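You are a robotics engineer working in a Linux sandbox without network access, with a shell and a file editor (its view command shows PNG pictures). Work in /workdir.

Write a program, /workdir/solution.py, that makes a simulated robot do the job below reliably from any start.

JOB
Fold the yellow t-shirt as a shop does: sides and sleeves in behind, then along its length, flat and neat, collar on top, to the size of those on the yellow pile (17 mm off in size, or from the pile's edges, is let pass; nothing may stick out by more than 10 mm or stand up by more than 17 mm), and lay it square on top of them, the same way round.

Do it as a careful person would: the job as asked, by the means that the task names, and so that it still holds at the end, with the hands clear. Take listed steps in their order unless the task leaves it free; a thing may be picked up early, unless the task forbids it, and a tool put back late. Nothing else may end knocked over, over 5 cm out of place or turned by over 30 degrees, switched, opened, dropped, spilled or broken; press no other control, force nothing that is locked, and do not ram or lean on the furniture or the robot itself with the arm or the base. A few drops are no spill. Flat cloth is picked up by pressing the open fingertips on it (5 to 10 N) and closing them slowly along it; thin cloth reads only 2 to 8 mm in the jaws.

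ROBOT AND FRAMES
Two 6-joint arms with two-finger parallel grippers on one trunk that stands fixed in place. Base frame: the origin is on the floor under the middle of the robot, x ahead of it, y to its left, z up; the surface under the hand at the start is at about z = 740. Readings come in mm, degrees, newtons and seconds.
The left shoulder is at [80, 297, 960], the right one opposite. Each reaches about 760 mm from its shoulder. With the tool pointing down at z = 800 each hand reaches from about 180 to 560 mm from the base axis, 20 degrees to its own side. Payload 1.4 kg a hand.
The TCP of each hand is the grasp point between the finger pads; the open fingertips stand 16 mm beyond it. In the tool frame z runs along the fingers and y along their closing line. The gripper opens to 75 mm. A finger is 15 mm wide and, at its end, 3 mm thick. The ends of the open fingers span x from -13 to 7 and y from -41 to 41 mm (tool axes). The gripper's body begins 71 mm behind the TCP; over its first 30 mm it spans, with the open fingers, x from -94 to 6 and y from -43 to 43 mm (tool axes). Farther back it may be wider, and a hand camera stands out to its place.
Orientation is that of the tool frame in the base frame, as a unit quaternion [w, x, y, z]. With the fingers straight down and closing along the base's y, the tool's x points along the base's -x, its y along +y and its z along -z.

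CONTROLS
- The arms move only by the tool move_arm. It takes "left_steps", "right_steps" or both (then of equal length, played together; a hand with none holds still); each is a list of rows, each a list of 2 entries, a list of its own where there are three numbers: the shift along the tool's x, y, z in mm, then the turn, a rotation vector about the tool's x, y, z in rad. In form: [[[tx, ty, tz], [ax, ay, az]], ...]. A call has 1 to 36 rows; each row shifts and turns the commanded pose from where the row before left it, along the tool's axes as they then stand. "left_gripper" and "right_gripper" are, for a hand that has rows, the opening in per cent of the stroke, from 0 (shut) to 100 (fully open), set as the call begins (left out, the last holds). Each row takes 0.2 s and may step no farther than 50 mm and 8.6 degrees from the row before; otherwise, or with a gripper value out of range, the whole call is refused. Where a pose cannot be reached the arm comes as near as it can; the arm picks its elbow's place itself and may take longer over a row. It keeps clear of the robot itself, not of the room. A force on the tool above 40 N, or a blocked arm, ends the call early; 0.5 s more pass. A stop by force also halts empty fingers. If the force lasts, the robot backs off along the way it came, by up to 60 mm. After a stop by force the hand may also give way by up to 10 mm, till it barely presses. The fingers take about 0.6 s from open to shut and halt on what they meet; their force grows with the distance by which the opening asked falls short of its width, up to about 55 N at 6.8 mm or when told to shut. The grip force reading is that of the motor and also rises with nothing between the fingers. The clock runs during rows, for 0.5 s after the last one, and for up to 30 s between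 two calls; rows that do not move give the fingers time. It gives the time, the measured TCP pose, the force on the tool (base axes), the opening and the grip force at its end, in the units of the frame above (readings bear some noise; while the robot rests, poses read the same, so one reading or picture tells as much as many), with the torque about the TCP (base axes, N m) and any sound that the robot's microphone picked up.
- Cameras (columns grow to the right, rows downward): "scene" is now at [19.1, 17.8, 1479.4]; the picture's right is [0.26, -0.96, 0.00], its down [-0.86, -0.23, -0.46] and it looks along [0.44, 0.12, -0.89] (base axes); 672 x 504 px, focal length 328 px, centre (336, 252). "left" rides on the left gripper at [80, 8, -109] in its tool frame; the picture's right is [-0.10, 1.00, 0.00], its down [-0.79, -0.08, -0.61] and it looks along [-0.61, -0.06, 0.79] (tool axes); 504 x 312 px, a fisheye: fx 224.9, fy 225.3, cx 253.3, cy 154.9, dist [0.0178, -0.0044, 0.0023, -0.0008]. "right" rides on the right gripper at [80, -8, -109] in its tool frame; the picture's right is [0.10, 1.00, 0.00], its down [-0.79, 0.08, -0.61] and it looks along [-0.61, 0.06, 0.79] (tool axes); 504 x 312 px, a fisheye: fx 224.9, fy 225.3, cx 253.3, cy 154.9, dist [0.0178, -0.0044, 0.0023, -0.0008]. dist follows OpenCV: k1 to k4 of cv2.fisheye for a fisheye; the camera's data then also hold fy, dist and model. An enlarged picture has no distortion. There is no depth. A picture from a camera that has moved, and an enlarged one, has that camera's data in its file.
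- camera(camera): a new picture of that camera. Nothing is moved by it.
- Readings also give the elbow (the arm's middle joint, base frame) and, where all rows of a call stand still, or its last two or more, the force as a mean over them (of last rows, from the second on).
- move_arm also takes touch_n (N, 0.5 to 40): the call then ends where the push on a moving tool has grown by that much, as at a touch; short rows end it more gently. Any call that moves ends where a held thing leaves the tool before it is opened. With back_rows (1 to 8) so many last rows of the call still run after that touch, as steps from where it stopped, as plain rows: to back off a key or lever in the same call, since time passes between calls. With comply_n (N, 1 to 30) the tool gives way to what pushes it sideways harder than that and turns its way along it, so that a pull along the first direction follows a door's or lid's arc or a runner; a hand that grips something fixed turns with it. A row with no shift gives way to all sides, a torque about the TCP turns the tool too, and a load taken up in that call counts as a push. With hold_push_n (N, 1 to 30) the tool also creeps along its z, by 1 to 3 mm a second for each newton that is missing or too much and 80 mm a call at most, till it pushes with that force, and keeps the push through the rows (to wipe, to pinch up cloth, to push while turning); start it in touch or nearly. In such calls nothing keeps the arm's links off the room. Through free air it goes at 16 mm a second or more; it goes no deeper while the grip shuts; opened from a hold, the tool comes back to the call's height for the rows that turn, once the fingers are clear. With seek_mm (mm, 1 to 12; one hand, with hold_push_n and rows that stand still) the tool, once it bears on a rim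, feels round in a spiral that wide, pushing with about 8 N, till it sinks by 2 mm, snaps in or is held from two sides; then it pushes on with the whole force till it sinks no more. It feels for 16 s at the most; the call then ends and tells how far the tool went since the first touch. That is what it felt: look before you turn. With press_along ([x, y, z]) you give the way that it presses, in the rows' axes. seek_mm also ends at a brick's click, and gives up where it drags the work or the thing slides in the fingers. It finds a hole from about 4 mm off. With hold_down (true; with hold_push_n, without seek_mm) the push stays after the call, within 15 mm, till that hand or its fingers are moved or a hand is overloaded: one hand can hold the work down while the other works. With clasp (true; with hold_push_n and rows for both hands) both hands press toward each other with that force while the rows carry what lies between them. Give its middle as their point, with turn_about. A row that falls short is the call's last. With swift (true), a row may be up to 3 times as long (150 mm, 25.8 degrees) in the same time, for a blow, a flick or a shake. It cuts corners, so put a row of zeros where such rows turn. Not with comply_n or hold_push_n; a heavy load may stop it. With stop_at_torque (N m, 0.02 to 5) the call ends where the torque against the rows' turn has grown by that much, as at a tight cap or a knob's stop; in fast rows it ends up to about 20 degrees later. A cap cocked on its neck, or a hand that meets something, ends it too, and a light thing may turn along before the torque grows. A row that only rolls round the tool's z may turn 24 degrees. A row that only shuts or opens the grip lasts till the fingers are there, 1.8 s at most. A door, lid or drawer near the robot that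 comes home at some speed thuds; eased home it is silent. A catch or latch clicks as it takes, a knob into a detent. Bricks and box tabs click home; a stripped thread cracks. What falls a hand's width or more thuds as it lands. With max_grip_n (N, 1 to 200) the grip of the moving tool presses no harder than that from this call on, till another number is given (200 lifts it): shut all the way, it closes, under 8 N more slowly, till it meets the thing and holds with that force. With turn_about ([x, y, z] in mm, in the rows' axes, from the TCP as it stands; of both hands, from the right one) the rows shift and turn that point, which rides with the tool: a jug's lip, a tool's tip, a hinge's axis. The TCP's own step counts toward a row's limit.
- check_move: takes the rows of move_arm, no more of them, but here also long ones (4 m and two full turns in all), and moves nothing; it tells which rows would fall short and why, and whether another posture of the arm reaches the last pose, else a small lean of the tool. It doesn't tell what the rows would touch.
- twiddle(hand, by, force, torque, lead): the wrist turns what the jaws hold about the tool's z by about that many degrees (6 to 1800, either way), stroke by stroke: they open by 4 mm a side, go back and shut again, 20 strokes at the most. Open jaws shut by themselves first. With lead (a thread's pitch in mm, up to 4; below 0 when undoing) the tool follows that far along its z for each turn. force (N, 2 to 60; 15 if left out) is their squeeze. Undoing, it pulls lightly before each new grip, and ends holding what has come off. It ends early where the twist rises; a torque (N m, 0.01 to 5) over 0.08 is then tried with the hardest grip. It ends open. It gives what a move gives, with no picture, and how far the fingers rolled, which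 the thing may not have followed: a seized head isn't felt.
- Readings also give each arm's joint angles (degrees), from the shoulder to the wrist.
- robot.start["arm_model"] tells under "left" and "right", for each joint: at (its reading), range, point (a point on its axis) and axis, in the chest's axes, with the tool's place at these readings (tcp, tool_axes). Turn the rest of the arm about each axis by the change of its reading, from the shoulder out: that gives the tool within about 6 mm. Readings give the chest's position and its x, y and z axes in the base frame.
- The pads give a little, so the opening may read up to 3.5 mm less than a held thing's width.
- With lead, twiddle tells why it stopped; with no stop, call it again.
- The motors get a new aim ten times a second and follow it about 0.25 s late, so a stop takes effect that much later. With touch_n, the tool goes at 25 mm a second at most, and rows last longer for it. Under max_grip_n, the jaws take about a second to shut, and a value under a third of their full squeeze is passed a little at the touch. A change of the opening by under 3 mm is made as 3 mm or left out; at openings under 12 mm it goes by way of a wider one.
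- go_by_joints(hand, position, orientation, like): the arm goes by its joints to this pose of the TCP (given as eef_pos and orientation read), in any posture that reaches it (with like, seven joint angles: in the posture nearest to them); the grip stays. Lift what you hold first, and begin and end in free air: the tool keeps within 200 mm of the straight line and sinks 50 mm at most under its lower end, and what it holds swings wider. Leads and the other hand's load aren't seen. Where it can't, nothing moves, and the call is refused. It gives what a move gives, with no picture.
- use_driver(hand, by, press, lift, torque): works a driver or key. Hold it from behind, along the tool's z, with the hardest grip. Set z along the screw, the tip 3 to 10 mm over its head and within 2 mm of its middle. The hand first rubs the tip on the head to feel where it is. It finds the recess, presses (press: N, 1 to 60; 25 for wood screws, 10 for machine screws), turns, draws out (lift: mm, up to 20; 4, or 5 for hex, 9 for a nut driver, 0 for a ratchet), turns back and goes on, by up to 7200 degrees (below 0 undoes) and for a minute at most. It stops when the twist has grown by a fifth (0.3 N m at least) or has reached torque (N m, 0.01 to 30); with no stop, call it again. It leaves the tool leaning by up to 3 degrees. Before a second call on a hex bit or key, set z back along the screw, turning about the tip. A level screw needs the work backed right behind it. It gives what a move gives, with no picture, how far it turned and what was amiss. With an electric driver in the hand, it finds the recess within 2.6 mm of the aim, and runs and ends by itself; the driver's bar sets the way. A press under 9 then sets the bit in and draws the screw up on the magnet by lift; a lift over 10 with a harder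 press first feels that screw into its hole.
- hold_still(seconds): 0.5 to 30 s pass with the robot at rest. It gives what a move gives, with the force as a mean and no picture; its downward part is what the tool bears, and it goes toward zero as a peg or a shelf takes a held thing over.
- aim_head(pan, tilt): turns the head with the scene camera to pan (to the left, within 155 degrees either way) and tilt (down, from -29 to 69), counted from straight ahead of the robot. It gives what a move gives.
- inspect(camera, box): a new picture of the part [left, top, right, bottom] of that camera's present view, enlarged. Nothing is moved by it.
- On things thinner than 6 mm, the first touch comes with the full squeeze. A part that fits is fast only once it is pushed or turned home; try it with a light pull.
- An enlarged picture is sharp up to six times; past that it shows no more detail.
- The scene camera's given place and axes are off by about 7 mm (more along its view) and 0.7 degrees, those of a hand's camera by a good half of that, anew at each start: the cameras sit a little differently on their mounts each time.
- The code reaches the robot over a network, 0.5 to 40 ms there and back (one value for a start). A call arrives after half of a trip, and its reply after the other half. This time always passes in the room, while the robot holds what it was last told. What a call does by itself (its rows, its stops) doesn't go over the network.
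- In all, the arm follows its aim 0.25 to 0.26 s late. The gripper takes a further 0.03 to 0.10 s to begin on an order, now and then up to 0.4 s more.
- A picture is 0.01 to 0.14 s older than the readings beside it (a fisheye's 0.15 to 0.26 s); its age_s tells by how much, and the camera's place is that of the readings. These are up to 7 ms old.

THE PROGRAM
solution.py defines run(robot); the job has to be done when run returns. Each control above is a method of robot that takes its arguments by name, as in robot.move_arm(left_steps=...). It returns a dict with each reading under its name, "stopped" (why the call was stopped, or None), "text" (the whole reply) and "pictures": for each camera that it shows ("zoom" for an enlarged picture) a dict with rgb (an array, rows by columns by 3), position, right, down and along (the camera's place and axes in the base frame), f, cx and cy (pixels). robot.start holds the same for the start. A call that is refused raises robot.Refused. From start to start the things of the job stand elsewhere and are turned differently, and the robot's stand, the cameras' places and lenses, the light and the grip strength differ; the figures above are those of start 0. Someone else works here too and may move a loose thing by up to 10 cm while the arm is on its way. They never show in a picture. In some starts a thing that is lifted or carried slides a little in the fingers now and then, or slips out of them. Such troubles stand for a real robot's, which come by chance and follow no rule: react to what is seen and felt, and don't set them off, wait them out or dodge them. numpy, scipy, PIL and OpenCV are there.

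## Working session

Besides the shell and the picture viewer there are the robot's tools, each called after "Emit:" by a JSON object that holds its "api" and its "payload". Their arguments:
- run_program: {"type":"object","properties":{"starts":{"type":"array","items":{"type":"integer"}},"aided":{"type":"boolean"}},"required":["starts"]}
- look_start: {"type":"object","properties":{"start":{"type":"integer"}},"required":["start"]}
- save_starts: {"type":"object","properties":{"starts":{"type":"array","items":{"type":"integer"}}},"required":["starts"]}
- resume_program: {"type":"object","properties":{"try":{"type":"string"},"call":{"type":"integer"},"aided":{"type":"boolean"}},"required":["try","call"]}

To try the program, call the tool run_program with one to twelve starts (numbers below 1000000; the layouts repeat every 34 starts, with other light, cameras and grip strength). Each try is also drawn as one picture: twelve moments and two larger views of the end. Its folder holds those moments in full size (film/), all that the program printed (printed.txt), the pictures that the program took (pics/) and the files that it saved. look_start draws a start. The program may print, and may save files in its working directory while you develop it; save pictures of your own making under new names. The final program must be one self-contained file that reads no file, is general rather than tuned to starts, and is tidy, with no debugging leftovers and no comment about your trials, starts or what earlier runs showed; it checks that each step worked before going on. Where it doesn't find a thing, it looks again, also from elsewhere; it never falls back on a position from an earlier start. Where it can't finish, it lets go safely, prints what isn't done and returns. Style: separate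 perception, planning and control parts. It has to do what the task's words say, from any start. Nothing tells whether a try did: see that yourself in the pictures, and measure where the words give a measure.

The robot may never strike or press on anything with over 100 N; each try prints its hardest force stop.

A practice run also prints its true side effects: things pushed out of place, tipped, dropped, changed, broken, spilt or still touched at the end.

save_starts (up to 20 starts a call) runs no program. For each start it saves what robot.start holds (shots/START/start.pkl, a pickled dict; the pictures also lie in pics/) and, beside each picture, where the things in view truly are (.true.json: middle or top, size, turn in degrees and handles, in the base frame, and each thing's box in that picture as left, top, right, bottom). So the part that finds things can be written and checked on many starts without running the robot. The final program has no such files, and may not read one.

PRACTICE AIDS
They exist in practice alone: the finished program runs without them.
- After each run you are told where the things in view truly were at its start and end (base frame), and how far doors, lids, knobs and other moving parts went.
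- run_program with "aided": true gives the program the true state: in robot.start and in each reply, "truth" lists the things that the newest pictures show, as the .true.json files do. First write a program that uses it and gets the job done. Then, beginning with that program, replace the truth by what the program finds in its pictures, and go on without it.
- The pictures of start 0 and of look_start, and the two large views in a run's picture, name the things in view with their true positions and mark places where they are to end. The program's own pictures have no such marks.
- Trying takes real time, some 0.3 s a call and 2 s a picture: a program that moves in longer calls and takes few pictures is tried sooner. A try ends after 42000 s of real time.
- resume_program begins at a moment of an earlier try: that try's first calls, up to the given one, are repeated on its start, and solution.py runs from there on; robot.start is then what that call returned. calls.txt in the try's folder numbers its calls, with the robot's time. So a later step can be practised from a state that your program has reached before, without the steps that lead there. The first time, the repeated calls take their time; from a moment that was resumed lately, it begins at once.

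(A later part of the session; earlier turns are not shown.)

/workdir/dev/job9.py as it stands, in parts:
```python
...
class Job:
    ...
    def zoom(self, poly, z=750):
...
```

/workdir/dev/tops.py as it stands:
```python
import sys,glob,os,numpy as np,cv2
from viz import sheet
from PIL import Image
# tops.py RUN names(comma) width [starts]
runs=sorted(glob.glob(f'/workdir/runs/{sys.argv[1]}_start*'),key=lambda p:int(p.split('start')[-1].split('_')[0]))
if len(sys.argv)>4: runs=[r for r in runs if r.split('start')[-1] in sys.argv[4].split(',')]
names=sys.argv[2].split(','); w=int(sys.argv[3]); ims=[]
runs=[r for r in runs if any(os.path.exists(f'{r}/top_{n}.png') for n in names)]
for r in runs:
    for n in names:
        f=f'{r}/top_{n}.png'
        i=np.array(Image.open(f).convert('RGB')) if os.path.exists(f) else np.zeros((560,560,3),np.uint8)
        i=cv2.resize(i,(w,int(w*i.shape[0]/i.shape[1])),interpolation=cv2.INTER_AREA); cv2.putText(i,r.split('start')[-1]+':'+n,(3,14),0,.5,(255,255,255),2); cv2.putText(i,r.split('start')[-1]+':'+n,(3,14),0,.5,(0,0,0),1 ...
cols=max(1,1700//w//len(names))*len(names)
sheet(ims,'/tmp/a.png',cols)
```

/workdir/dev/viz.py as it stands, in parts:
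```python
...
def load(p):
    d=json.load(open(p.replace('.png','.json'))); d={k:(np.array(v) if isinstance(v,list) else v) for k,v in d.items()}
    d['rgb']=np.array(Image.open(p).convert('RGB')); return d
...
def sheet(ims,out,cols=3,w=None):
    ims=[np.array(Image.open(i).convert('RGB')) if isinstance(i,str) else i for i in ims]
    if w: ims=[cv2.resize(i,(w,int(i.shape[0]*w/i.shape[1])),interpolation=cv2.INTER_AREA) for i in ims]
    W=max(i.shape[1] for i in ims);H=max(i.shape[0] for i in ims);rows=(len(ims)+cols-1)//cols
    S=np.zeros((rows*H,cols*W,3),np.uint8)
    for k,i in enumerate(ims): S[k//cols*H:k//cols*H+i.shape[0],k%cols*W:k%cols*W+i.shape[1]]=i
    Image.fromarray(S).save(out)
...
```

View /tmp/b.png

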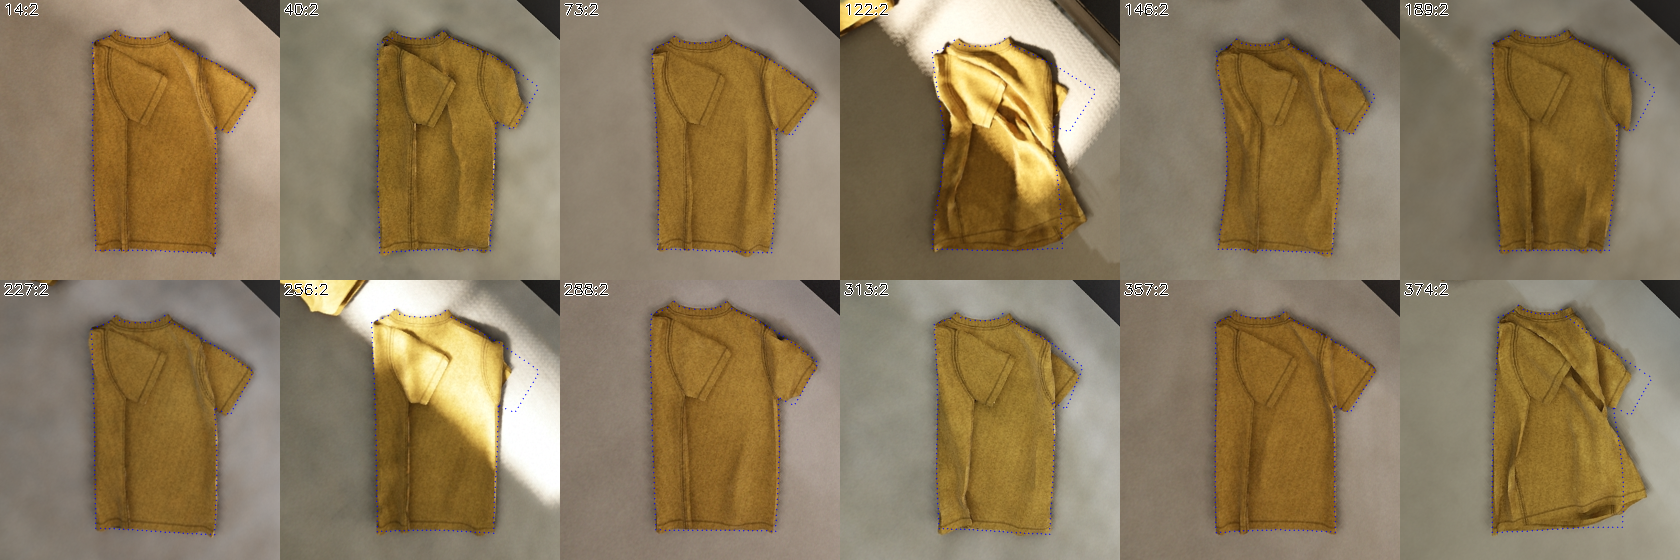

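```bash
cd /workdir/dev; ls /workdir/runs/023_start14; python tops.py 023 5,b,c,6 210 14,73,146,227,288,357,313,40; cp /tmp/a.png /tmp/b.png; for s in 14 73 146 227 288 357 313 40; do echo == $s; grep -E "^START|^5:|got \[|PRINT|drag" /workdir/runs/023_start$s/log.txt | cut -c1-120; done; sed -n '/def drag/,$p' job8.py
```

```text
calls.txt
film
film.png
log.txt
pics
printed.txt
solution.py
top_0.png
top_1.png
top_2.png
top_3.png
top_5.png
top_6.png
top_a.png
top_b.png
top_c.png
top_d.png
top_p.png
top_t.png
== 14
START [253.2  60.5] -12.5 pile [ 264.  -348.2] 2.7
5: at [294.3 -14.6] 20.3 shift [12.   7.7] -2.2 left [ 98. 100. 101. 100.  99.  99.  97.  99. 101.] right [ -99. -100. -
  got [113.5 -74.5] edge -99.0 at 112
  PRINT a [25.6 75.7] 8.6 score 0.77 grip in it [ 81.  -56.2]
  PRINT b [30.9 -8. ] -6.6 score 0.80 grip in it [ 90.2 -56.1]
  PRINT c [11.6 -5.6] -11.4 score 0.83 grip in it [ 88.6 -52.6]
  PRINT d [ 7.7 -7.5] -10.8 score 0.75 grip in it [ 90.2 -48.7]
  PRINT end [ 9.9 -5.3] -11.8 score 0.89
== 73
START [ 224.5 -129.3] 17.5 pile [ 356.3 -527.3] -17.6
== 146
START [216.1  82.5] -3.1 pile [ 314.1 -295.2] 29.7
== 227
START [212.4  10.8] 4.0 pile [ 345.8 -322.4] 1.4
5: at [302.4 -13.1] 22.7 shift [7.  6.8] -2.5 left [ 99. 101. 100.  98.  99.  99.  98.  91.  94.] right [ -96. -105. -10
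  got [111.2 -72.1] edge -96.0 at 112
  PRINT a [12.1 75.4] 6.3 score 0.90 grip in it [ 92.  -60.6]
  PRINT b [16.2 13.6] 0.4 score 0.95 grip in it [ 97.5 -69. ]
  PRINT c [ 2.9 -1. ] -7.0 score 0.96 grip in it [ 97.8 -66.2]
  PRINT d [ 3.9 -5.2] -4.3 score 0.95 grip in it [ 98.3 -63.4]
  PRINT end [1.8 2.5] -3.8 score 0.98
== 288
START [309.2 -95.6] 21.4 pile [ 502.5 -475.5] 14.6
5: at [305.2 -20.2] 20.7 shift [13.9 -1.7] 2.9 left [98. 97. 97. 98. 96. 95. 92. 92. 94.] right [-100. -100.  -97.  -95.
  got [114.  -69.7] edge -94.0 at 112
== 357
START [248.2 -16.7] -15.5 pile [ 369.6 -485.8] 28.1
5: at [301.5  -2.8] 25.7 shift [14.   5.6] 1.8 left [ 96. 100. 102. 102. 103. 102. 102. 104. 103.] right [-101. -102. -1
  got [115.5 -74.7] edge -103.0 at 112
== 313
START [204.2 -30.7] 4.4 pile [ 304.3 -402.3] -26.6
5: at [296.3  -3.9] 22.9 shift [15.  10.2] -2.5 left [ 77. 107. 116. 118. 116. 115. 114. 112. 110.] right [-117. -116. -
  got [106.6 -86.8] edge -115.0 at 112
== 40
START [245.3 -26.1] 7.9 pile [ 329.1 -474.3] 27.4
    def drag(self, K, length, at, edge, Q, field, top, tilt, mark):
        m = self.m; h = "right"; arm = m.arms[h]
        got = self.side_pinch(K, at, edge, field)
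        T = centred(Q.at(108, 0), Q.angle, length); u, v = got[0], edge + 21
        def goal(xy, angle, z, tilt): return {h: Goal(above(xy, z), angle, 14, tilt, slack=0.25, floor=TABLE_Z + 36)}
        def check(tag, guess, z=810):
            camera = self.zoom(rect(T, -50, 280, 190), 800); P, score = mark.find(camera, guess, z)
            note(f"  PRINT {tag} {T.local(P.at(length / 2, 0)) - (length / 2, 0)} {P.angle - T.angle:.1f} score {score:.2f} grip in it {P.local(arm.tip[:2])}")
            keep(tag, View([camera]), Q, [rect(Q, -6, 223)], z=800, u=(-60, 280), v=(-150, 220))
            return P, score
        a, d = K.at(u, v + 6), T.at(u, 15); span = np.linalg.norm(d - a)
        b, c = a - K.v * 0.15 * span, d + T.v * min(0.5 * span, 150)
        route = [goal(K.at(u, v + 6), K.angle, 45, 20)]
        for s in np.linspace(0, 1, 11)[1:]:
            xy = (1 - s) ** 3 * a + 3 * s * (1 - s) ** 2 * b + 3 * s * s * (1 - s) * c + s ** 3 * d
            ahead = T.local(xy)[1]
            z = min(np.interp(ahead, (150, 250), (top, 60)), 45 + 1.2 * np.linalg.norm(xy - a))
            route.append(goal(xy, np.interp(s, (0.05, 0.75), (K.angle, T.angle)), z, 25))
        m.glide(route, step=22); state(m, "over", [h])
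        check("a", Frame(T.at(0, 15 - v - 12), T.angle))
        m.glide([goal(T.at(u, v + 42), T.angle, top - 4, 30), goal(T.at(u, v + 20), T.angle, 68, tilt)], step=18); state(m, "near", [h])
        guess = Frame(T.at(0, 18), T.angle)
        for tag in "bc":
            P, score = check(tag, guess)
            if score < 0.55: P = guess
            if tag == "c" and np.abs(T.local(P.at(length / 2, 0)) - (length / 2, 0)).max() < 4 and abs(P.angle - T.angle) < 2: break
            m.glide([goal(T.at(*P.local(arm.tip[:2])), arm.goal.heading + np.clip(T.angle - P.angle, -12, 12), 60, tilt)], step=10); state(m, "laid", [h])
            guess = T
        if tag == "c": check("d", T)
        m.grip([h], 30)
        m.glide([{h: arm.goal.but(np.r_[-T.v * out, up])} for out, up in ((10, 25), (48, 80))], step=18)
        return T
```

View /tmp/b.png

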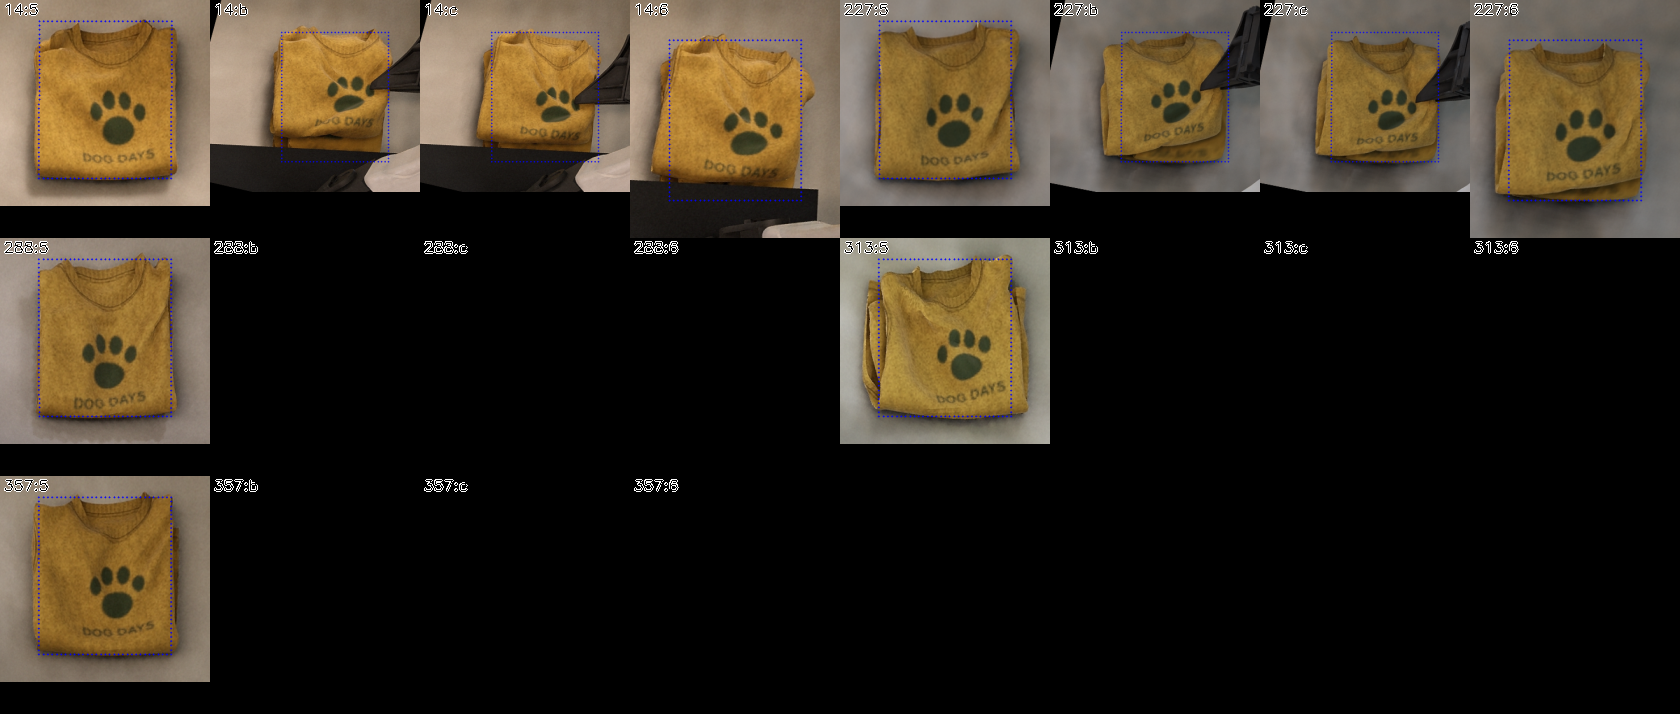

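```bash
cd /workdir/dev; for s in 10 54 73 109 136 184 220 264 302 364; do echo == $s; awk '/^2:/,/^3:/' /workdir/runs/024_start$s/log.txt | grep -E "^2:|sees|landed|held|moved|MISS|  r tip|TRUTH" | cut -c1-170 | sed -E 's/np.float64//g; s/array//g; s/(TRUTH top [0-9]+).*/\1/'; done
```

```text
== 10
2: shift [-18.7   4.2] -2.9 share 0.99 strain 1.1
  left sees: change [5.5 6.7 5.4] [ 0.  -1.2  0.8] share 0.64 n 293 surprise 7
  right sees: change [-1.4  0.6 -3.2] [0.4 0.8 0.4] share 0.66 n 284 surprise 6
    r tip=[339.4 182.7 745.7] e=[-1.1  4.9  5.7] h/l/t=42/22/0 F=[ 2.2  4.5 10.5] o=42.8
  landed {'left': (([12.4, -1.7,  3.2]), 2.9, (10.7)), 'right': (([ 4.1, -0.2,  2.9]), 2.4, (9.7))}
  held {'left': ([  7.7, -33.3]), 'right': ([302.2, -92. ])} got {'left': ([ -0.2, -44.7]), 'right': ([ 299.4, -110.1])}
  TRUTH top 772
  far edge moved [-10.  -8.  -7.  -7.  -4.  -3.  -4. -21.]
    r tip=[469.   32.7 781.3] e=[-2.5 -1.9 -8.7] h/l/t=43/7/-0 F=[1.4 1.5 1.4] o=2.4
  TRUTH top 773
== 54
2: shift [-4.8 -7.7] 0.5 share 1.00 strain 0.7
  left sees: change [ 4.4  3.4 -2.6] [ 0.6 -0.3  1.2] share 0.98 n 420 surprise 16
  right sees: change [ 6.3 -0.6 -4.2] [0.2 0.5 0.4] share 0.90 n 524 surprise 13
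    r tip=[312.8 168.2 741.9] e=[3.1 6.2 6.9] h/l/t=46/12/-0 F=[1.5 3.1 8.9] o=42.8
  landed {'left': (([ 7.8, -4.7,  2.3]), 2.9, (7.7)), 'right': (([6.9, 0.2, 0.2]), 2.3, (10.2))}
  held {'left': ([ 14.5, -38.4]), 'right': ([ 312.4, -100.8])} got {'left': ([ 12.2, -50.6]), 'right': ([ 307.3, -117.1])}
  TRUTH top 764
  far edge moved [-10.  -9.  -7.  -6.  -6.  -3.  -3.  -3.  -1.  -1.]
    r tip=[458.8  10.5 787.4] e=[ 0.8  0.6 -2.6] h/l/t=46/8/-0 F=[-0.2  0.3  1.4] o=2.3
  TRUTH top 769
== 73
2: shift [ 3.4 -2.3] -0.4 share 0.98 strain 1.1
  left sees: change [  3.2 -14.8  -8.8] [-0.9  0.5  0.8] share 0.91 n 458 surprise 43
  right sees: change [ 6.8  1.4 -1.3] [0.5 0.2 0.5] share 0.75 n 417 surprise 13
    r tip=[322.8 168.1 742.7] e=[0.  7.4 7.7] h/l/t=44/12/1 F=[ 2.3  4.8 11.5] o=42.9
  landed {'left': (([ 8.9, -5.7,  0.7]), 3.2, (8.1)), 'right': (([4.3, 2. , 0.7]), 2.2, (9.4))}
  held {'left': ([  8.3, -18.3]), 'right': ([298.6, -80.6])} got {'left': ([  5.8, -29. ]), 'right': ([ 294.1, -100.2])}
  TRUTH top 768
  far edge moved [-8.  0. -4. -3. -3. -1.  0. -3.  0.  0.]
    r tip=[439.2  33.1 781.6] e=[-1.7 -3.  -8.4] h/l/t=45/7/0 F=[-5.4 -3.7  0.7] o=2.2
  TRUTH top 782
== 109
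2: shift [-1.6 -7.7] -0.5 share 0.99 strain 0.8
  left sees: change [2.5 4.5 2.7] [-0.2 -0.5  0.9] share 0.91 n 417 surprise 5
  right sees: change [17.  -8.2 -1.9] [-0.7 -0.2 -1.1] share 0.80 n 522 surprise 22
    r tip=[308.  186.5 746.5] e=[-2.7 -0.2  6.5] h/l/t=44/17/-0 F=[0.2 1.9 8.7] o=42.9
  landed {'left': (([ 4.2, -0.8, -0.9]), 2.3, (8.4)), 'right': (([ 1.4, -4.4,  3.4]), 1.7, (12.4))}
  held {'left': ([  3.7, -23.9]), 'right': ([ 294., -107.])} got {'left': ([  1.3, -41.4]), 'right': ([ 296. , -123.8])}
  TRUTH top 768
  far edge moved [-13.  -6.  -8.  -5.  -4.  -3.  -3.  -3.  -6.  -9.]
    r tip=[473.3  34.3 801.4] e=[ 9.   8.5 11.4] h/l/t=45/17/-0 F=[1.2 0.7 2.1] o=1.7
  TRUTH top 772
== 136
2: shift [-4.2 -5.6] -1.3 share 0.99 strain 0.7
  left sees: change [5.4 1.8 0.5] [ 0.6 -0.4  0.7] share 0.99 n 436 surprise 9
  right sees: change [ 8.9 -1.2 -5. ] [0.3 0.2 0.2] share 0.90 n 484 surprise 16
    r tip=[310.4 179.6 741.9] e=[2.  5.1 6.9] h/l/t=44/12/1 F=[-3.3 -3.9  8.5] o=42.9
  landed {'left': (([ 0.5, -5.2, -1.3]), 3.0, (10.2)), 'right': (([4.9, 0.2, 0.6]), 2.0, (12.0))}
  held {'left': ([  9.4, -25. ]), 'right': ([ 306.8, -107.7])} got {'left': ([ 12.6, -41.9]), 'right': ([ 303.2, -125.5])}
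  TRUTH top 766
  far edge moved [-2. -2. -1. -1. -1. -1. -1.  0.  0.  0.]
    r tip=[474.6  16.6 793.3] e=[7.  5.7 3.3] h/l/t=45/10/-0 F=[-0.1  1.1  0.5] o=2.0
  TRUTH top 771
== 184
2: shift [ 3.7 -6.9] 0.5 share 0.96 strain 0.8
  left sees: change [ 0.4 -2.7 -8.9] [0.7 0.6 0.7] share 0.99 n 463 surprise 19
  right sees: change [-0.3 -3.4 -7.7] [-0.6  0.9  0.2] share 0.89 n 529 surprise 7
    r tip=[312.8 166.1 737.2] e=[2.3 6.8 2.2] h/l/t=45/11/0 F=[1.9 3.4 8.5] o=40.3
  landed {'left': (([ 7.2, -5.4, -3.5]), 3.0, (9.6)), 'right': (([ 6.8,  1.6, -2.7]), 0.0, (8.2))}
  MISSED ['right']
    r tip=[308.2 157.5 738.6] e=[-2.3 -1.7  3.6] h/l/t=45/9/-0 F=[-1.9 -2.2  8.5] o=50.0
  landed {'right': (([ 3.8, -8.4, -2.4]), 1.5, (11.9))}
  held {'left': ([  8. , -35.1]), 'right': ([305. , -97.2])} got {'left': ([  6.8, -47.3]), 'right': ([ 308.1, -109.5])}
  TRUTH top 771
  far edge moved [-9. -9. -9. -6. -6. -5. -3. -2. -3. -3.]
    r tip=[451.3  11.  785.9] e=[-1.6 -2.5 -4.1] h/l/t=46/7/-0 F=[-0.4 -0.1  1.6] o=1.5
  TRUTH top 786
== 220
2: shift [-9.9 -8.1] 0.7 share 0.99 strain 0.7
  left sees: change [ 4.9  0.8 -1.4] [ 0.5 -0.5  1.2] share 1.00 n 441 surprise 15
  right sees: change [ 0.1 -0.6 -5.4] [-0.1  1.1  0.7] share 0.82 n 384 surprise 11
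    r tip=[308.6 167.3 742.5] e=[-0.4  3.7  2.5] h/l/t=45/11/-0 F=[ 1.7  4.2 10. ] o=40.3
  landed {'left': (([ 3.4, -2.6,  0.9]), 3.1, (9.1)), 'right': (([ 5.6, -0.8,  1.5]), 1.6, (10.0))}
  held {'left': ([ 15.9, -39.9]), 'right': ([ 316.3, -103.6])} got {'left': ([ 15.3, -56.6]), 'right': ([ 312.8, -120.1])}
  TRUTH top 767
  far edge moved [-10.  -6.  -6.  -6.  -5.  -3.  -4.   0.   0.   0.]
    r tip=[459.1   6.9 785.5] e=[-2.4 -0.6 -4.5] h/l/t=46/7/0 F=[0.2 0.5 0.6] o=1.6
  TRUTH top 781
== 264
2: shift [-12.8  11.4] -2.4 share 0.99 strain 0.9
  left sees: change [-3.2  5.6 -5.3] [-0.1  0.8  0.8] share 0.70 n 332 surprise 5
  right sees: change [ 4.8  0.4 -6.5] [0.2 1.4 0.6] share 0.84 n 426 surprise 27
    r tip=[325.7 168.  740.9] e=[-1.1  3.7  5.9] h/l/t=43/10/0 F=[1.1 1.9 7.4] o=43.1
  landed {'left': (([-0.1, -2.5,  0.1]), 3.1, (9.7)), 'right': (([ 2.9, -2.3,  0. ]), 2.5, (11.2))}
  held {'left': ([ 12.6, -43.3]), 'right': ([315.9, -98.7])} got {'left': ([ 14.4, -62.5]), 'right': ([ 315.3, -116.1])}
  TRUTH top 765
  far edge moved [-14. -11. -10.  -9.  -8.  -6.  -4.  -2.   0.   2.]
    r tip=[466.    7.9 784. ] e=[-0.5 -2.  -6. ] h/l/t=43/8/-0 F=[-0.1  0.2  0.8] o=2.5
  TRUTH top 776
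== 302
2: shift [-11.3  13.5] -4.2 share 0.95 strain 0.8
  left sees: change [1.4 1.3 1. ] [0.2 0.  0.1] share 0.76 n 334 surprise 1
  right sees: change [-2.4 -2.6 -8.1] [-0.4  1.1  0.6] share 0.76 n 355 surprise 11
    r tip=[317.6 175.  738.8] e=[-1.2  4.6  3.8] h/l/t=42/21/0 F=[ 1.6  2.7 10.2] o=42.8
  landed {'left': (([9.1, 0. , 2.7]), 3.4, (9.7)), 'right': (([ 3.9, -2.1, -2.7]), 2.2, (11.5))}
  held {'left': ([  8.2, -38.2]), 'right': ([ 321.4, -104.7])} got {'left': ([  1.3, -53.2]), 'right': ([ 319.8, -121.5])}
  TRUTH top 769
  far edge moved [-13.  -8.  -7.  -5.  -4.  -2.  -2.  -5.]
    r tip=[460.7   0.2 783.9] e=[-4.2 -2.6 -6.1] h/l/t=41/7/0 F=[-0.5  1.   1.3] o=2.2
  TRUTH top 770
== 364
2: shift [-15.9   3.9] -3.2 share 0.98 strain 0.7
  left sees: change [-2.8  7.7 -4.5] [0.1 0.5 0.9] share 0.63 n 378 surprise 6
  right sees: change [-6.4 -3.4 -9.1] [-0.4  0.9  0.5] share 0.66 n 360 surprise 9
    r tip=[319.4 187.3 737.5] e=[2.  8.1 7.5] h/l/t=43/18/-0 F=[1.  1.9 8.5] o=42.8
  landed {'left': (([ 2.3, -1.7, -0.6]), 3.2, (7.0)), 'right': (([ 5.5,  2.1, -3. ]), 2.4, (11.8))}
  held {'left': ([ 10.3, -37.4]), 'right': ([ 316.2, -106.9])} got {'left': ([  9.8, -55.6]), 'right': ([ 310.8, -125.7])}
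  TRUTH top 766
  far edge moved [-15. -12. -10.  -6.  -3.  -2.  -2.  -1.   0.   0.]
    r tip=[464.6   9.1 782.2] e=[-5.3 -2.9 -7.8] h/l/t=42/6/0 F=[0.  0.  0.8] o=2.0
  TRUTH top 773
```

```bash
cd /workdir/dev; python - <<'E'
import cv2,numpy as np
from viz import sheet
from PIL import Image
ims=[]
for s in (10,54,73,109,136,184,220,264,302,364):
    r=f'/workdir/runs/024_start{s}'
    a=np.array(Image.open(f'{r}/top_2.png'))[40:300,280:560]; p=np.array(Image.open(f'{r}/top_p.png'))[40:300,280:560]; b=np.array(Image.open(f'{r}/top_3.png'))[0:260,10:290]
    for i in (a,p,b):
        i=np.ascontiguousarray(i); cv2.putText(i,str(s),(3,14),0,.5,(255,255,255),2); ims.append(i)
sheet(ims,'/tmp/b.png',6)
E
```

```text
(no output)
```

View /tmp/b.png

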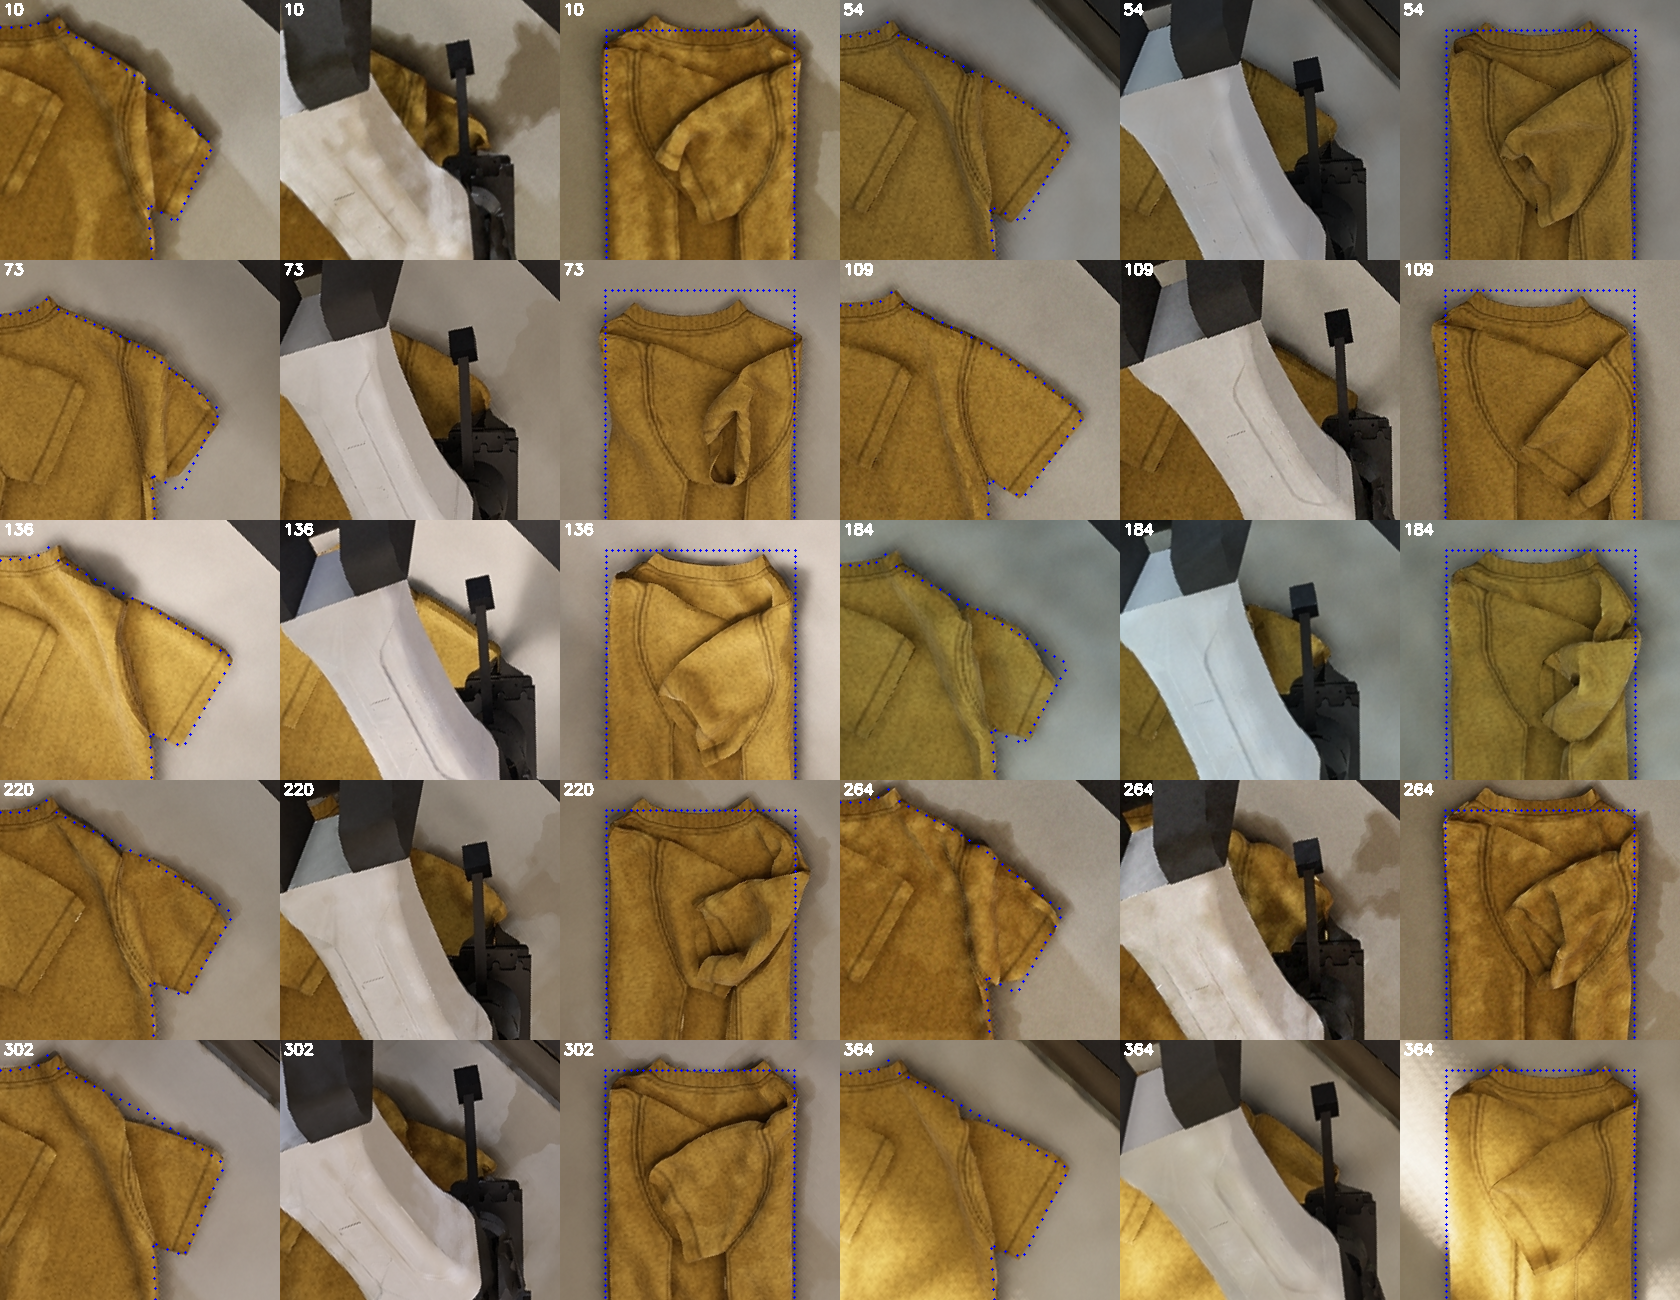

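```bash
cd /workdir/dev; for s in 10 54 73 109 136 184 220 264 302 364; do echo == $s; awk '/^3:/,/^5:/' /workdir/runs/024_start$s/log.txt | grep -E "sees|landed|corners \{|MISS|touch|weak|hem guess|STOP|SHORT" | cut -c1-170 | sed -E 's/np.float64//g; s/array//g'; done; ls /workdir/runs/024_start54/pics
```

```text
== 10
  left sees: change [ 0.9  2.8 -5. ] [ 1.5  1.1 -0. ] share 0.61 n 308 surprise 9
  right sees: change [ 1.4 -2.7  1.1] [-0.2 -0.2 -0.5] share 0.57 n 241 surprise 2
  left touch: off -0.8 sd 2.8
  right touch: off -3.9 sd 3.1
  landed {'left': (([15.5, -2.1,  1.8]), 0.0, (9.7)), 'right': (([ 8.7,  7.5, -0.5]), 4.4, (10.0))}
  MISSED ['left']
  left touch: off -1.6 sd 2.7
  landed {'left': (([16. ,  0.4,  0.3]), 3.7, (12.4))}
  corners {'left': (419.5, -79.5), 'right': (422.0, 82.0)} got {'left': ([393.3, -69.1]), 'right': ([396.5,  82.3])}
  hem guess [484.2  58.8] -157.6 found [5.4 5. ] -1.4 share 0.64 hands [280.4   2. ]
== 54
  left sees: change [ 3.7 -5.2  0.7] [-0.1  0.3 -0.6] share 0.83 n 558 surprise 9
  right sees: change [1.5 1.8 0.9] [-0.1 -0.4 -0.2] share 0.65 n 280 surprise 3
  left touch: off -1.8 sd 2.8
  right touch: off -5.6 sd 3.0
  landed {'left': (([-0.7,  6.9, -0.4]), 1.7, (11.9)), 'right': (([ 9.7,  7.6, -2.1]), 4.0, (12.1))}
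  corners {'left': (419.0, -74.0), 'right': (424.0, 74.0)} got {'left': ([400.6, -79.3]), 'right': ([397.8,  75.8])}
  hem guess [484.4  60.3] -157.4 found [-2.8  4.1] 2.1 share 0.82 hands [288.9 -14.8]
== 73
  left sees: change [-4.  -6.1 -1.6] [-0.3  1.1 -0.7] share 0.81 n 578 surprise 12
  right sees: change [-3.  -1.7 -1.4] [-0.6  0.   0.2] share 0.48 n 209 surprise 2
  left touch: off -3.7 sd 2.7
  right touch: off -7.0 sd 3.0
  landed {'left': (([ 7.2,  0.3, -1.2]), 3.5, (9.9)), 'right': (([10.3,  7.5, -2.3]), 3.8, (11.2))}
  corners {'left': (392.0, -84.0), 'right': (403.0, 83.0)} got {'left': ([372.7, -79.1]), 'right': ([376.4,  85. ])}
  hem guess [458.3  60.1] -155.2 found [-6.7 16. ] -1.6 share 0.66 hands [269.6  -8.4]
== 109
  left sees: change [  4.8 -12.    7.6] [-0.9 -0.5  0.3] share 0.73 n 540 surprise 14
  right sees: change [-1.7  4.1  2.6] [ 0.4 -0.   0.5] share 0.36 n 165 surprise 3
  left touch: off 2.8 sd 2.7
  right touch: off -7.0 sd 3.9
  landed {'left': (([-16.2,  -8.4,   2.1]), 0.0, (8.8)), 'right': (([ 5.1,  5.6, -1.5]), 4.3, (9.8))}
  MISSED ['left']
  left touch: off 2.6 sd 2.7
  landed {'left': (([-14.8,  -6.2,   0.9]), 0.0, (11.8))}
  MISSED ['left']
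  left touch: off 1.7 sd 2.7
  landed {'left': (([4.6, 6.2, 1. ]), 1.7, (13.2))}
  corners {'left': (401.0, -73.0), 'right': (413.0, 89.0)} got {'left': ([379.4, -74.2]), 'right': ([391.5,  88.8])}
  hem guess [464.7  68.8] -154.1 found [ 5.8 -7. ] 2.8 share 0.77 hands [266.2  -5.8]
== 136
  left sees: change [ 3.4 -3.1 -1. ] [0.5 0.5 0.2] share 0.88 n 544 surprise 7
  right sees: change [2.1 1.6 0.7] [-0.1 -0.7  0.1] share 0.64 n 290 surprise 2
  left touch: off -3.4 sd 2.8
  right touch: off -3.7 sd 3.0
  landed {'left': (([ 9.8,  1.7, -1.2]), 1.9, (10.5)), 'right': (([ 9.1,  7.7, -0. ]), 4.4, (10.3))}
  corners {'left': (410.0, -74.0), 'right': (407.0, 74.0)} got {'left': ([387.9, -68.2]), 'right': ([381.1,  75. ])}
  hem guess [471.   58.7] -156.6 found [-5.7 10.3] 2.6 share 0.78 hands [278.5 -22.8]
== 184
  left sees: change [ 10.9 -11.7   9.7] [-1.1 -1.6 -0.1] share 0.69 n 486 surprise 18
  right sees: change [3.1 2.5 2.5] [ 0.3 -0.9  0.2] share 0.63 n 326 surprise 3
  left touch: off 0.6 sd 2.8
  right touch: off -6.9 sd 3.0
  landed {'left': (([-13. ,  -6.2,   0.1]), 0.0, (12.5)), 'right': (([10.9,  3.2, -2.8]), 3.3, (10.8))}
  MISSED ['left']
  left touch: off 0.8 sd 2.7
  landed {'left': (([6.6, 5.7, 0.8]), 1.9, (13.0))}
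  corners {'left': (402.5, -72.5), 'right': (412.0, 74.5)} got {'left': ([379.8, -71.7]), 'right': ([388.2,  81. ])}
  hem guess [469.8  58.3] -156.6 found [ 0.6 15.4] 3.5 share 0.71 hands [270.2 -32.1]
== 220
  left sees: change [ 1.  -7.3 -1.1] [ 0.8  1.2 -0.8] share 0.78 n 506 surprise 16
  right sees: change [ 0.7 -2.5  2.2] [ 0.  -0.1 -0.6] share 0.52 n 212 surprise 2
  left touch: off -2.1 sd 2.7
  right touch: off -4.1 sd 3.1
  landed {'left': (([ 5.8,  2.1, -0.5]), 0.0, (12.0)), 'right': (([ 9.1,  6.1, -0.3]), 4.0, (10.2))}
  MISSED ['left']
  left touch: off -1.7 sd 2.7
  landed {'left': (([ 4.8,  6.2, -1.5]), 2.8, (12.7))}
  corners {'left': (408.0, -88.5), 'right': (427.0, 74.0)} got {'left': ([386.2, -89.5]), 'right': ([402.9,  76.3])}
  hem guess [481.1  58. ] -157.5 found [-6.8  2.8] -0.8 share 0.72 hands [289.3   1.3]
== 264
  left sees: change [ 6.8 -6.7  1.7] [ 0.3  0.5 -0. ] share 0.76 n 442 surprise 10
  right sees: change [-0.7 -1.2 -1.3] [-0.4 -0.1  0.1] share 0.56 n 210 surprise 1
  left touch: off 1.2 sd 2.7
  right touch: off -8.8 sd 3.1
  landed {'left': (([5.9, 1. , 2.3]), 2.5, (10.8)), 'right': (([10. ,  6.6, -3.9]), 4.3, (11.1))}
  corners {'left': (428.0, -80.0), 'right': (434.0, 78.0)} got {'left': ([409. , -76.8]), 'right': ([408.2,  79.7])}
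  hem guess [496.9  54.7] -159.3 found [-0.5 29.8] -0.2 share 0.81 hands [296.6 -28.9]
== 302
  left sees: change [-4.7 -4.4 -6.9] [ 0.9  1.9 -0.9] share 0.83 n 499 surprise 25
  right sees: change [ 0.8 -0.1 -1.7] [-0.4 -0.4  0.4] share 0.61 n 243 surprise 2
  left touch: off -6.9 sd 2.8
  right touch: off -8.2 sd 3.0
  landed {'left': (([10.1, -1.5, -3.4]), 2.9, (10.4)), 'right': (([10.3,  5.4, -3.6]), 3.6, (10.4))}
  corners {'left': (425.0, -77.0), 'right': (423.0, 75.0)} got {'left': ([404.4, -69.2]), 'right': ([397.7,  77.8])}
  hem guess [489.9  53.2] -159.1 found [-3.2 12.8] 0.2 share 0.78 hands [292.2 -13.8]
== 364
  left sees: change [ 3.3 -7.5  0.7] [-0.2  0.2 -0.5] share 0.80 n 549 surprise 9
  right sees: change [-6.8  3.  -4.3] [-1.2  0.7  0.4] share 0.60 n 407 surprise 9
  left touch: off -2.8 sd 2.8
  right touch: off -12.1 sd 3.1
  landed {'left': (([ 9.4,  2.6, -0.6]), 2.4, (12.9)), 'right': (([ 9.4,  4. , -7.1]), 4.0, (9.5))}
  corners {'left': (418.0, -77.0), 'right': (413.0, 76.0)} got {'left': ([395.3, -72.5]), 'right': ([389.4,  79.4])}
  hem guess [479.3  57. ] -157.6 found [ 1.2 24.8] -0.3 share 0.78 hands [279.4 -23.5]
000_left.json
000_left.png
000_right.json
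000_right.png
000_scene.json
000_scene.png
005_scene.json
005_scene.png
007_zoom.json
007_zoom.png
012_left.json
012_left.png
013_right.json
013_right.png
030_zoom.json
030_zoom.png
035_left.json
035_left.png
036_right.json
036_right.png
053_zoom.json
053_zoom.png
059_left.json
059_left.png
060_right.json
060_right.png
067_zoom.json
067_zoom.png
077_zoom.json
077_zoom.png
082_left.json
082_left.png
083_right.json
083_right.png
090_zoom.json
090_zoom.png
091_zoom.json
091_zoom.png
093_zoom.json
093_zoom.png
094_zoom.json
094_zoom.png
098_zoom.json
098_zoom.png
108_zoom.json
108_zoom.png
109_zoom.json
109_zoom.png
114_right.json
114_right.png
115_zoom.json
115_zoom.png
117_right.json
117_right.png
118_zoom.json
118_zoom.png
120_right.json
120_right.png
128_zoom.json
128_zoom.png
130_zoom.json
130_zoom.png
134_zoom.json
134_zoom.png
136_zoom.json
136_zoom.png
138_zoom.json
138_zoom.png
140_zoom.json
140_zoom.png
146_zoom.json
146_zoom.png
149_right.json
149_right.png
150_zoom.json
150_zoom.png
152_right.json
152_right.png
153_zoom.json
153_zoom.png
```

```bash
cd /workdir/dev; python - <<'E'
import cv2,numpy as np,glob,json
from viz import sheet
from PIL import Image
ims=[]
for s in (10,54,73,109,136,184,220,264,302,364):
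    r=f'/workdir/runs/024_start{s}'
    fs=sorted(glob.glob(r+'/pics/*zoom.png')); L=[]
    for f in fs:
        j=json.load(open(f[:-4]+'.json'))
        if j['position'][2]<1000 and j['position'][1]>-5 and len(L)<2 and int(f.split('/')[-1][:3])<125: L.append(f)
    for f in L:
        i=np.array(Image.open(f).convert('RGB')); i=cv2.resize(i,(420,315),interpolation=cv2.INTER_AREA); cv2.putText(i,str(s)+' '+f[-12:-9],(3,14),0,.5,(255,255,255),2); ims.append(i)
sheet(ims,'/tmp/b.png',4)
E
awk '/^3:/,/^5:/' /workdir/runs/024_start109/log.txt | grep -v -E "TRUTH|SLAB" | cut -c1-200
```

```text
3: at [662.4 242.7] -135.6 shift [  2.  -20.8] -0.1 left [ 86.  89.  93.  93.  93.  93.  96.  97. 102. 108.] right [ -85.  -86.  -90.  -94. -101. -101.  -99.  -97.  -93.  -87.] end 425 [391. 403. 412.
  left sees: change [  4.8 -12.    7.6] [-0.9 -0.5  0.3] share 0.73 n 540 surprise 14
  right sees: change [-1.7  4.1  2.6] [ 0.4 -0.   0.5] share 0.36 n 165 surprise 3
[press 12] t=110.5 real=2855 gap=64
    l tip=[329.7  23.1 746.8] e=[-5.1 -1.1  5.8] h/l/t=-46/35/2 F=[ 0.2  1.1 13.6] o=51.8
    r tip=[ 436.1 -100.5  737. ] e=[-3.5 -0.4  6. ] h/l/t=134/16/-2 F=[-0.5  0.3 11.7] o=51.5
  left touch: off 2.8 sd 2.7
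  right touch: off -7.0 sd 3.9
  landed {'left': (array([-16.2,  -8.4,   2.1]), 0.0, np.float64(8.8)), 'right': (array([ 5.1,  5.6, -1.5]), 4.3, np.float64(9.8))}
  MISSED ['left']
[press 2] t=117.8 real=3311 gap=61
    l tip=[334.   25.8 746.6] e=[-7.2  1.   5.6] h/l/t=-47/34/2 F=[ 0.3  0.1 13.5] o=59.7
  left touch: off 2.6 sd 2.7
  landed {'left': (array([-14.8,  -6.2,   0.9]), 0.0, np.float64(11.8))}
  MISSED ['left']
[press 2] t=126.1 real=3797 gap=56
    l tip=[339.1  27.  745.7] e=[-8.5  1.6  4.7] h/l/t=-47/34/2 F=[ 0.8  0.7 14.4] o=67.7
  left touch: off 1.7 sd 2.7
  landed {'left': (array([4.6, 6.2, 1. ]), 1.7, np.float64(13.2))}
  corners {'left': (401.0, -73.0), 'right': (413.0, 89.0)} got {'left': array([379.4, -74.2]), 'right': array([391.5,  88.8])}
[towed] t=133.2 real=4195 gap=83
    l tip=[189.7  23.8 924.4] e=[-2.   1.9 -0.6] h/l/t=-64/35/3 F=[ 0.7 -2.   0.8] o=1.7
    r tip=[ 257.3 -135.   925. ] e=[ 2.1  1.3 -0. ] h/l/t=116/23/-4 F=[2.5 0.4 1.2] o=4.0
  hem guess [464.7  68.8] -154.1 found [ 5.8 -7. ] 2.8 share 0.77 hands [266.2  -5.8]
[laid] t=137.9 real=4478 gap=57
    l tip=[414.7 138.8 792.8] e=[-1.6  0.3 -2.2] h/l/t=-62/35/0 F=[-3.3 -0.7  0.2] o=1.7
    r tip=[484.9  -5.9 798.6] e=[-2.4 10.5  3.6] h/l/t=118/23/-4 F=[-2.1 -1.2  0.8] o=4.0
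5: at [307.1  -6.6] 27.5 shift [18.   2.1] -1.2 left [95. 95. 95. 95. 96. 92. 90. 89. 91.] right [-63. -95. -95. -94. -94. -93. -90. -91. -90.] end 239 [216. 231. 232. 240. 230. 226. 221. 215. 206. 19
```

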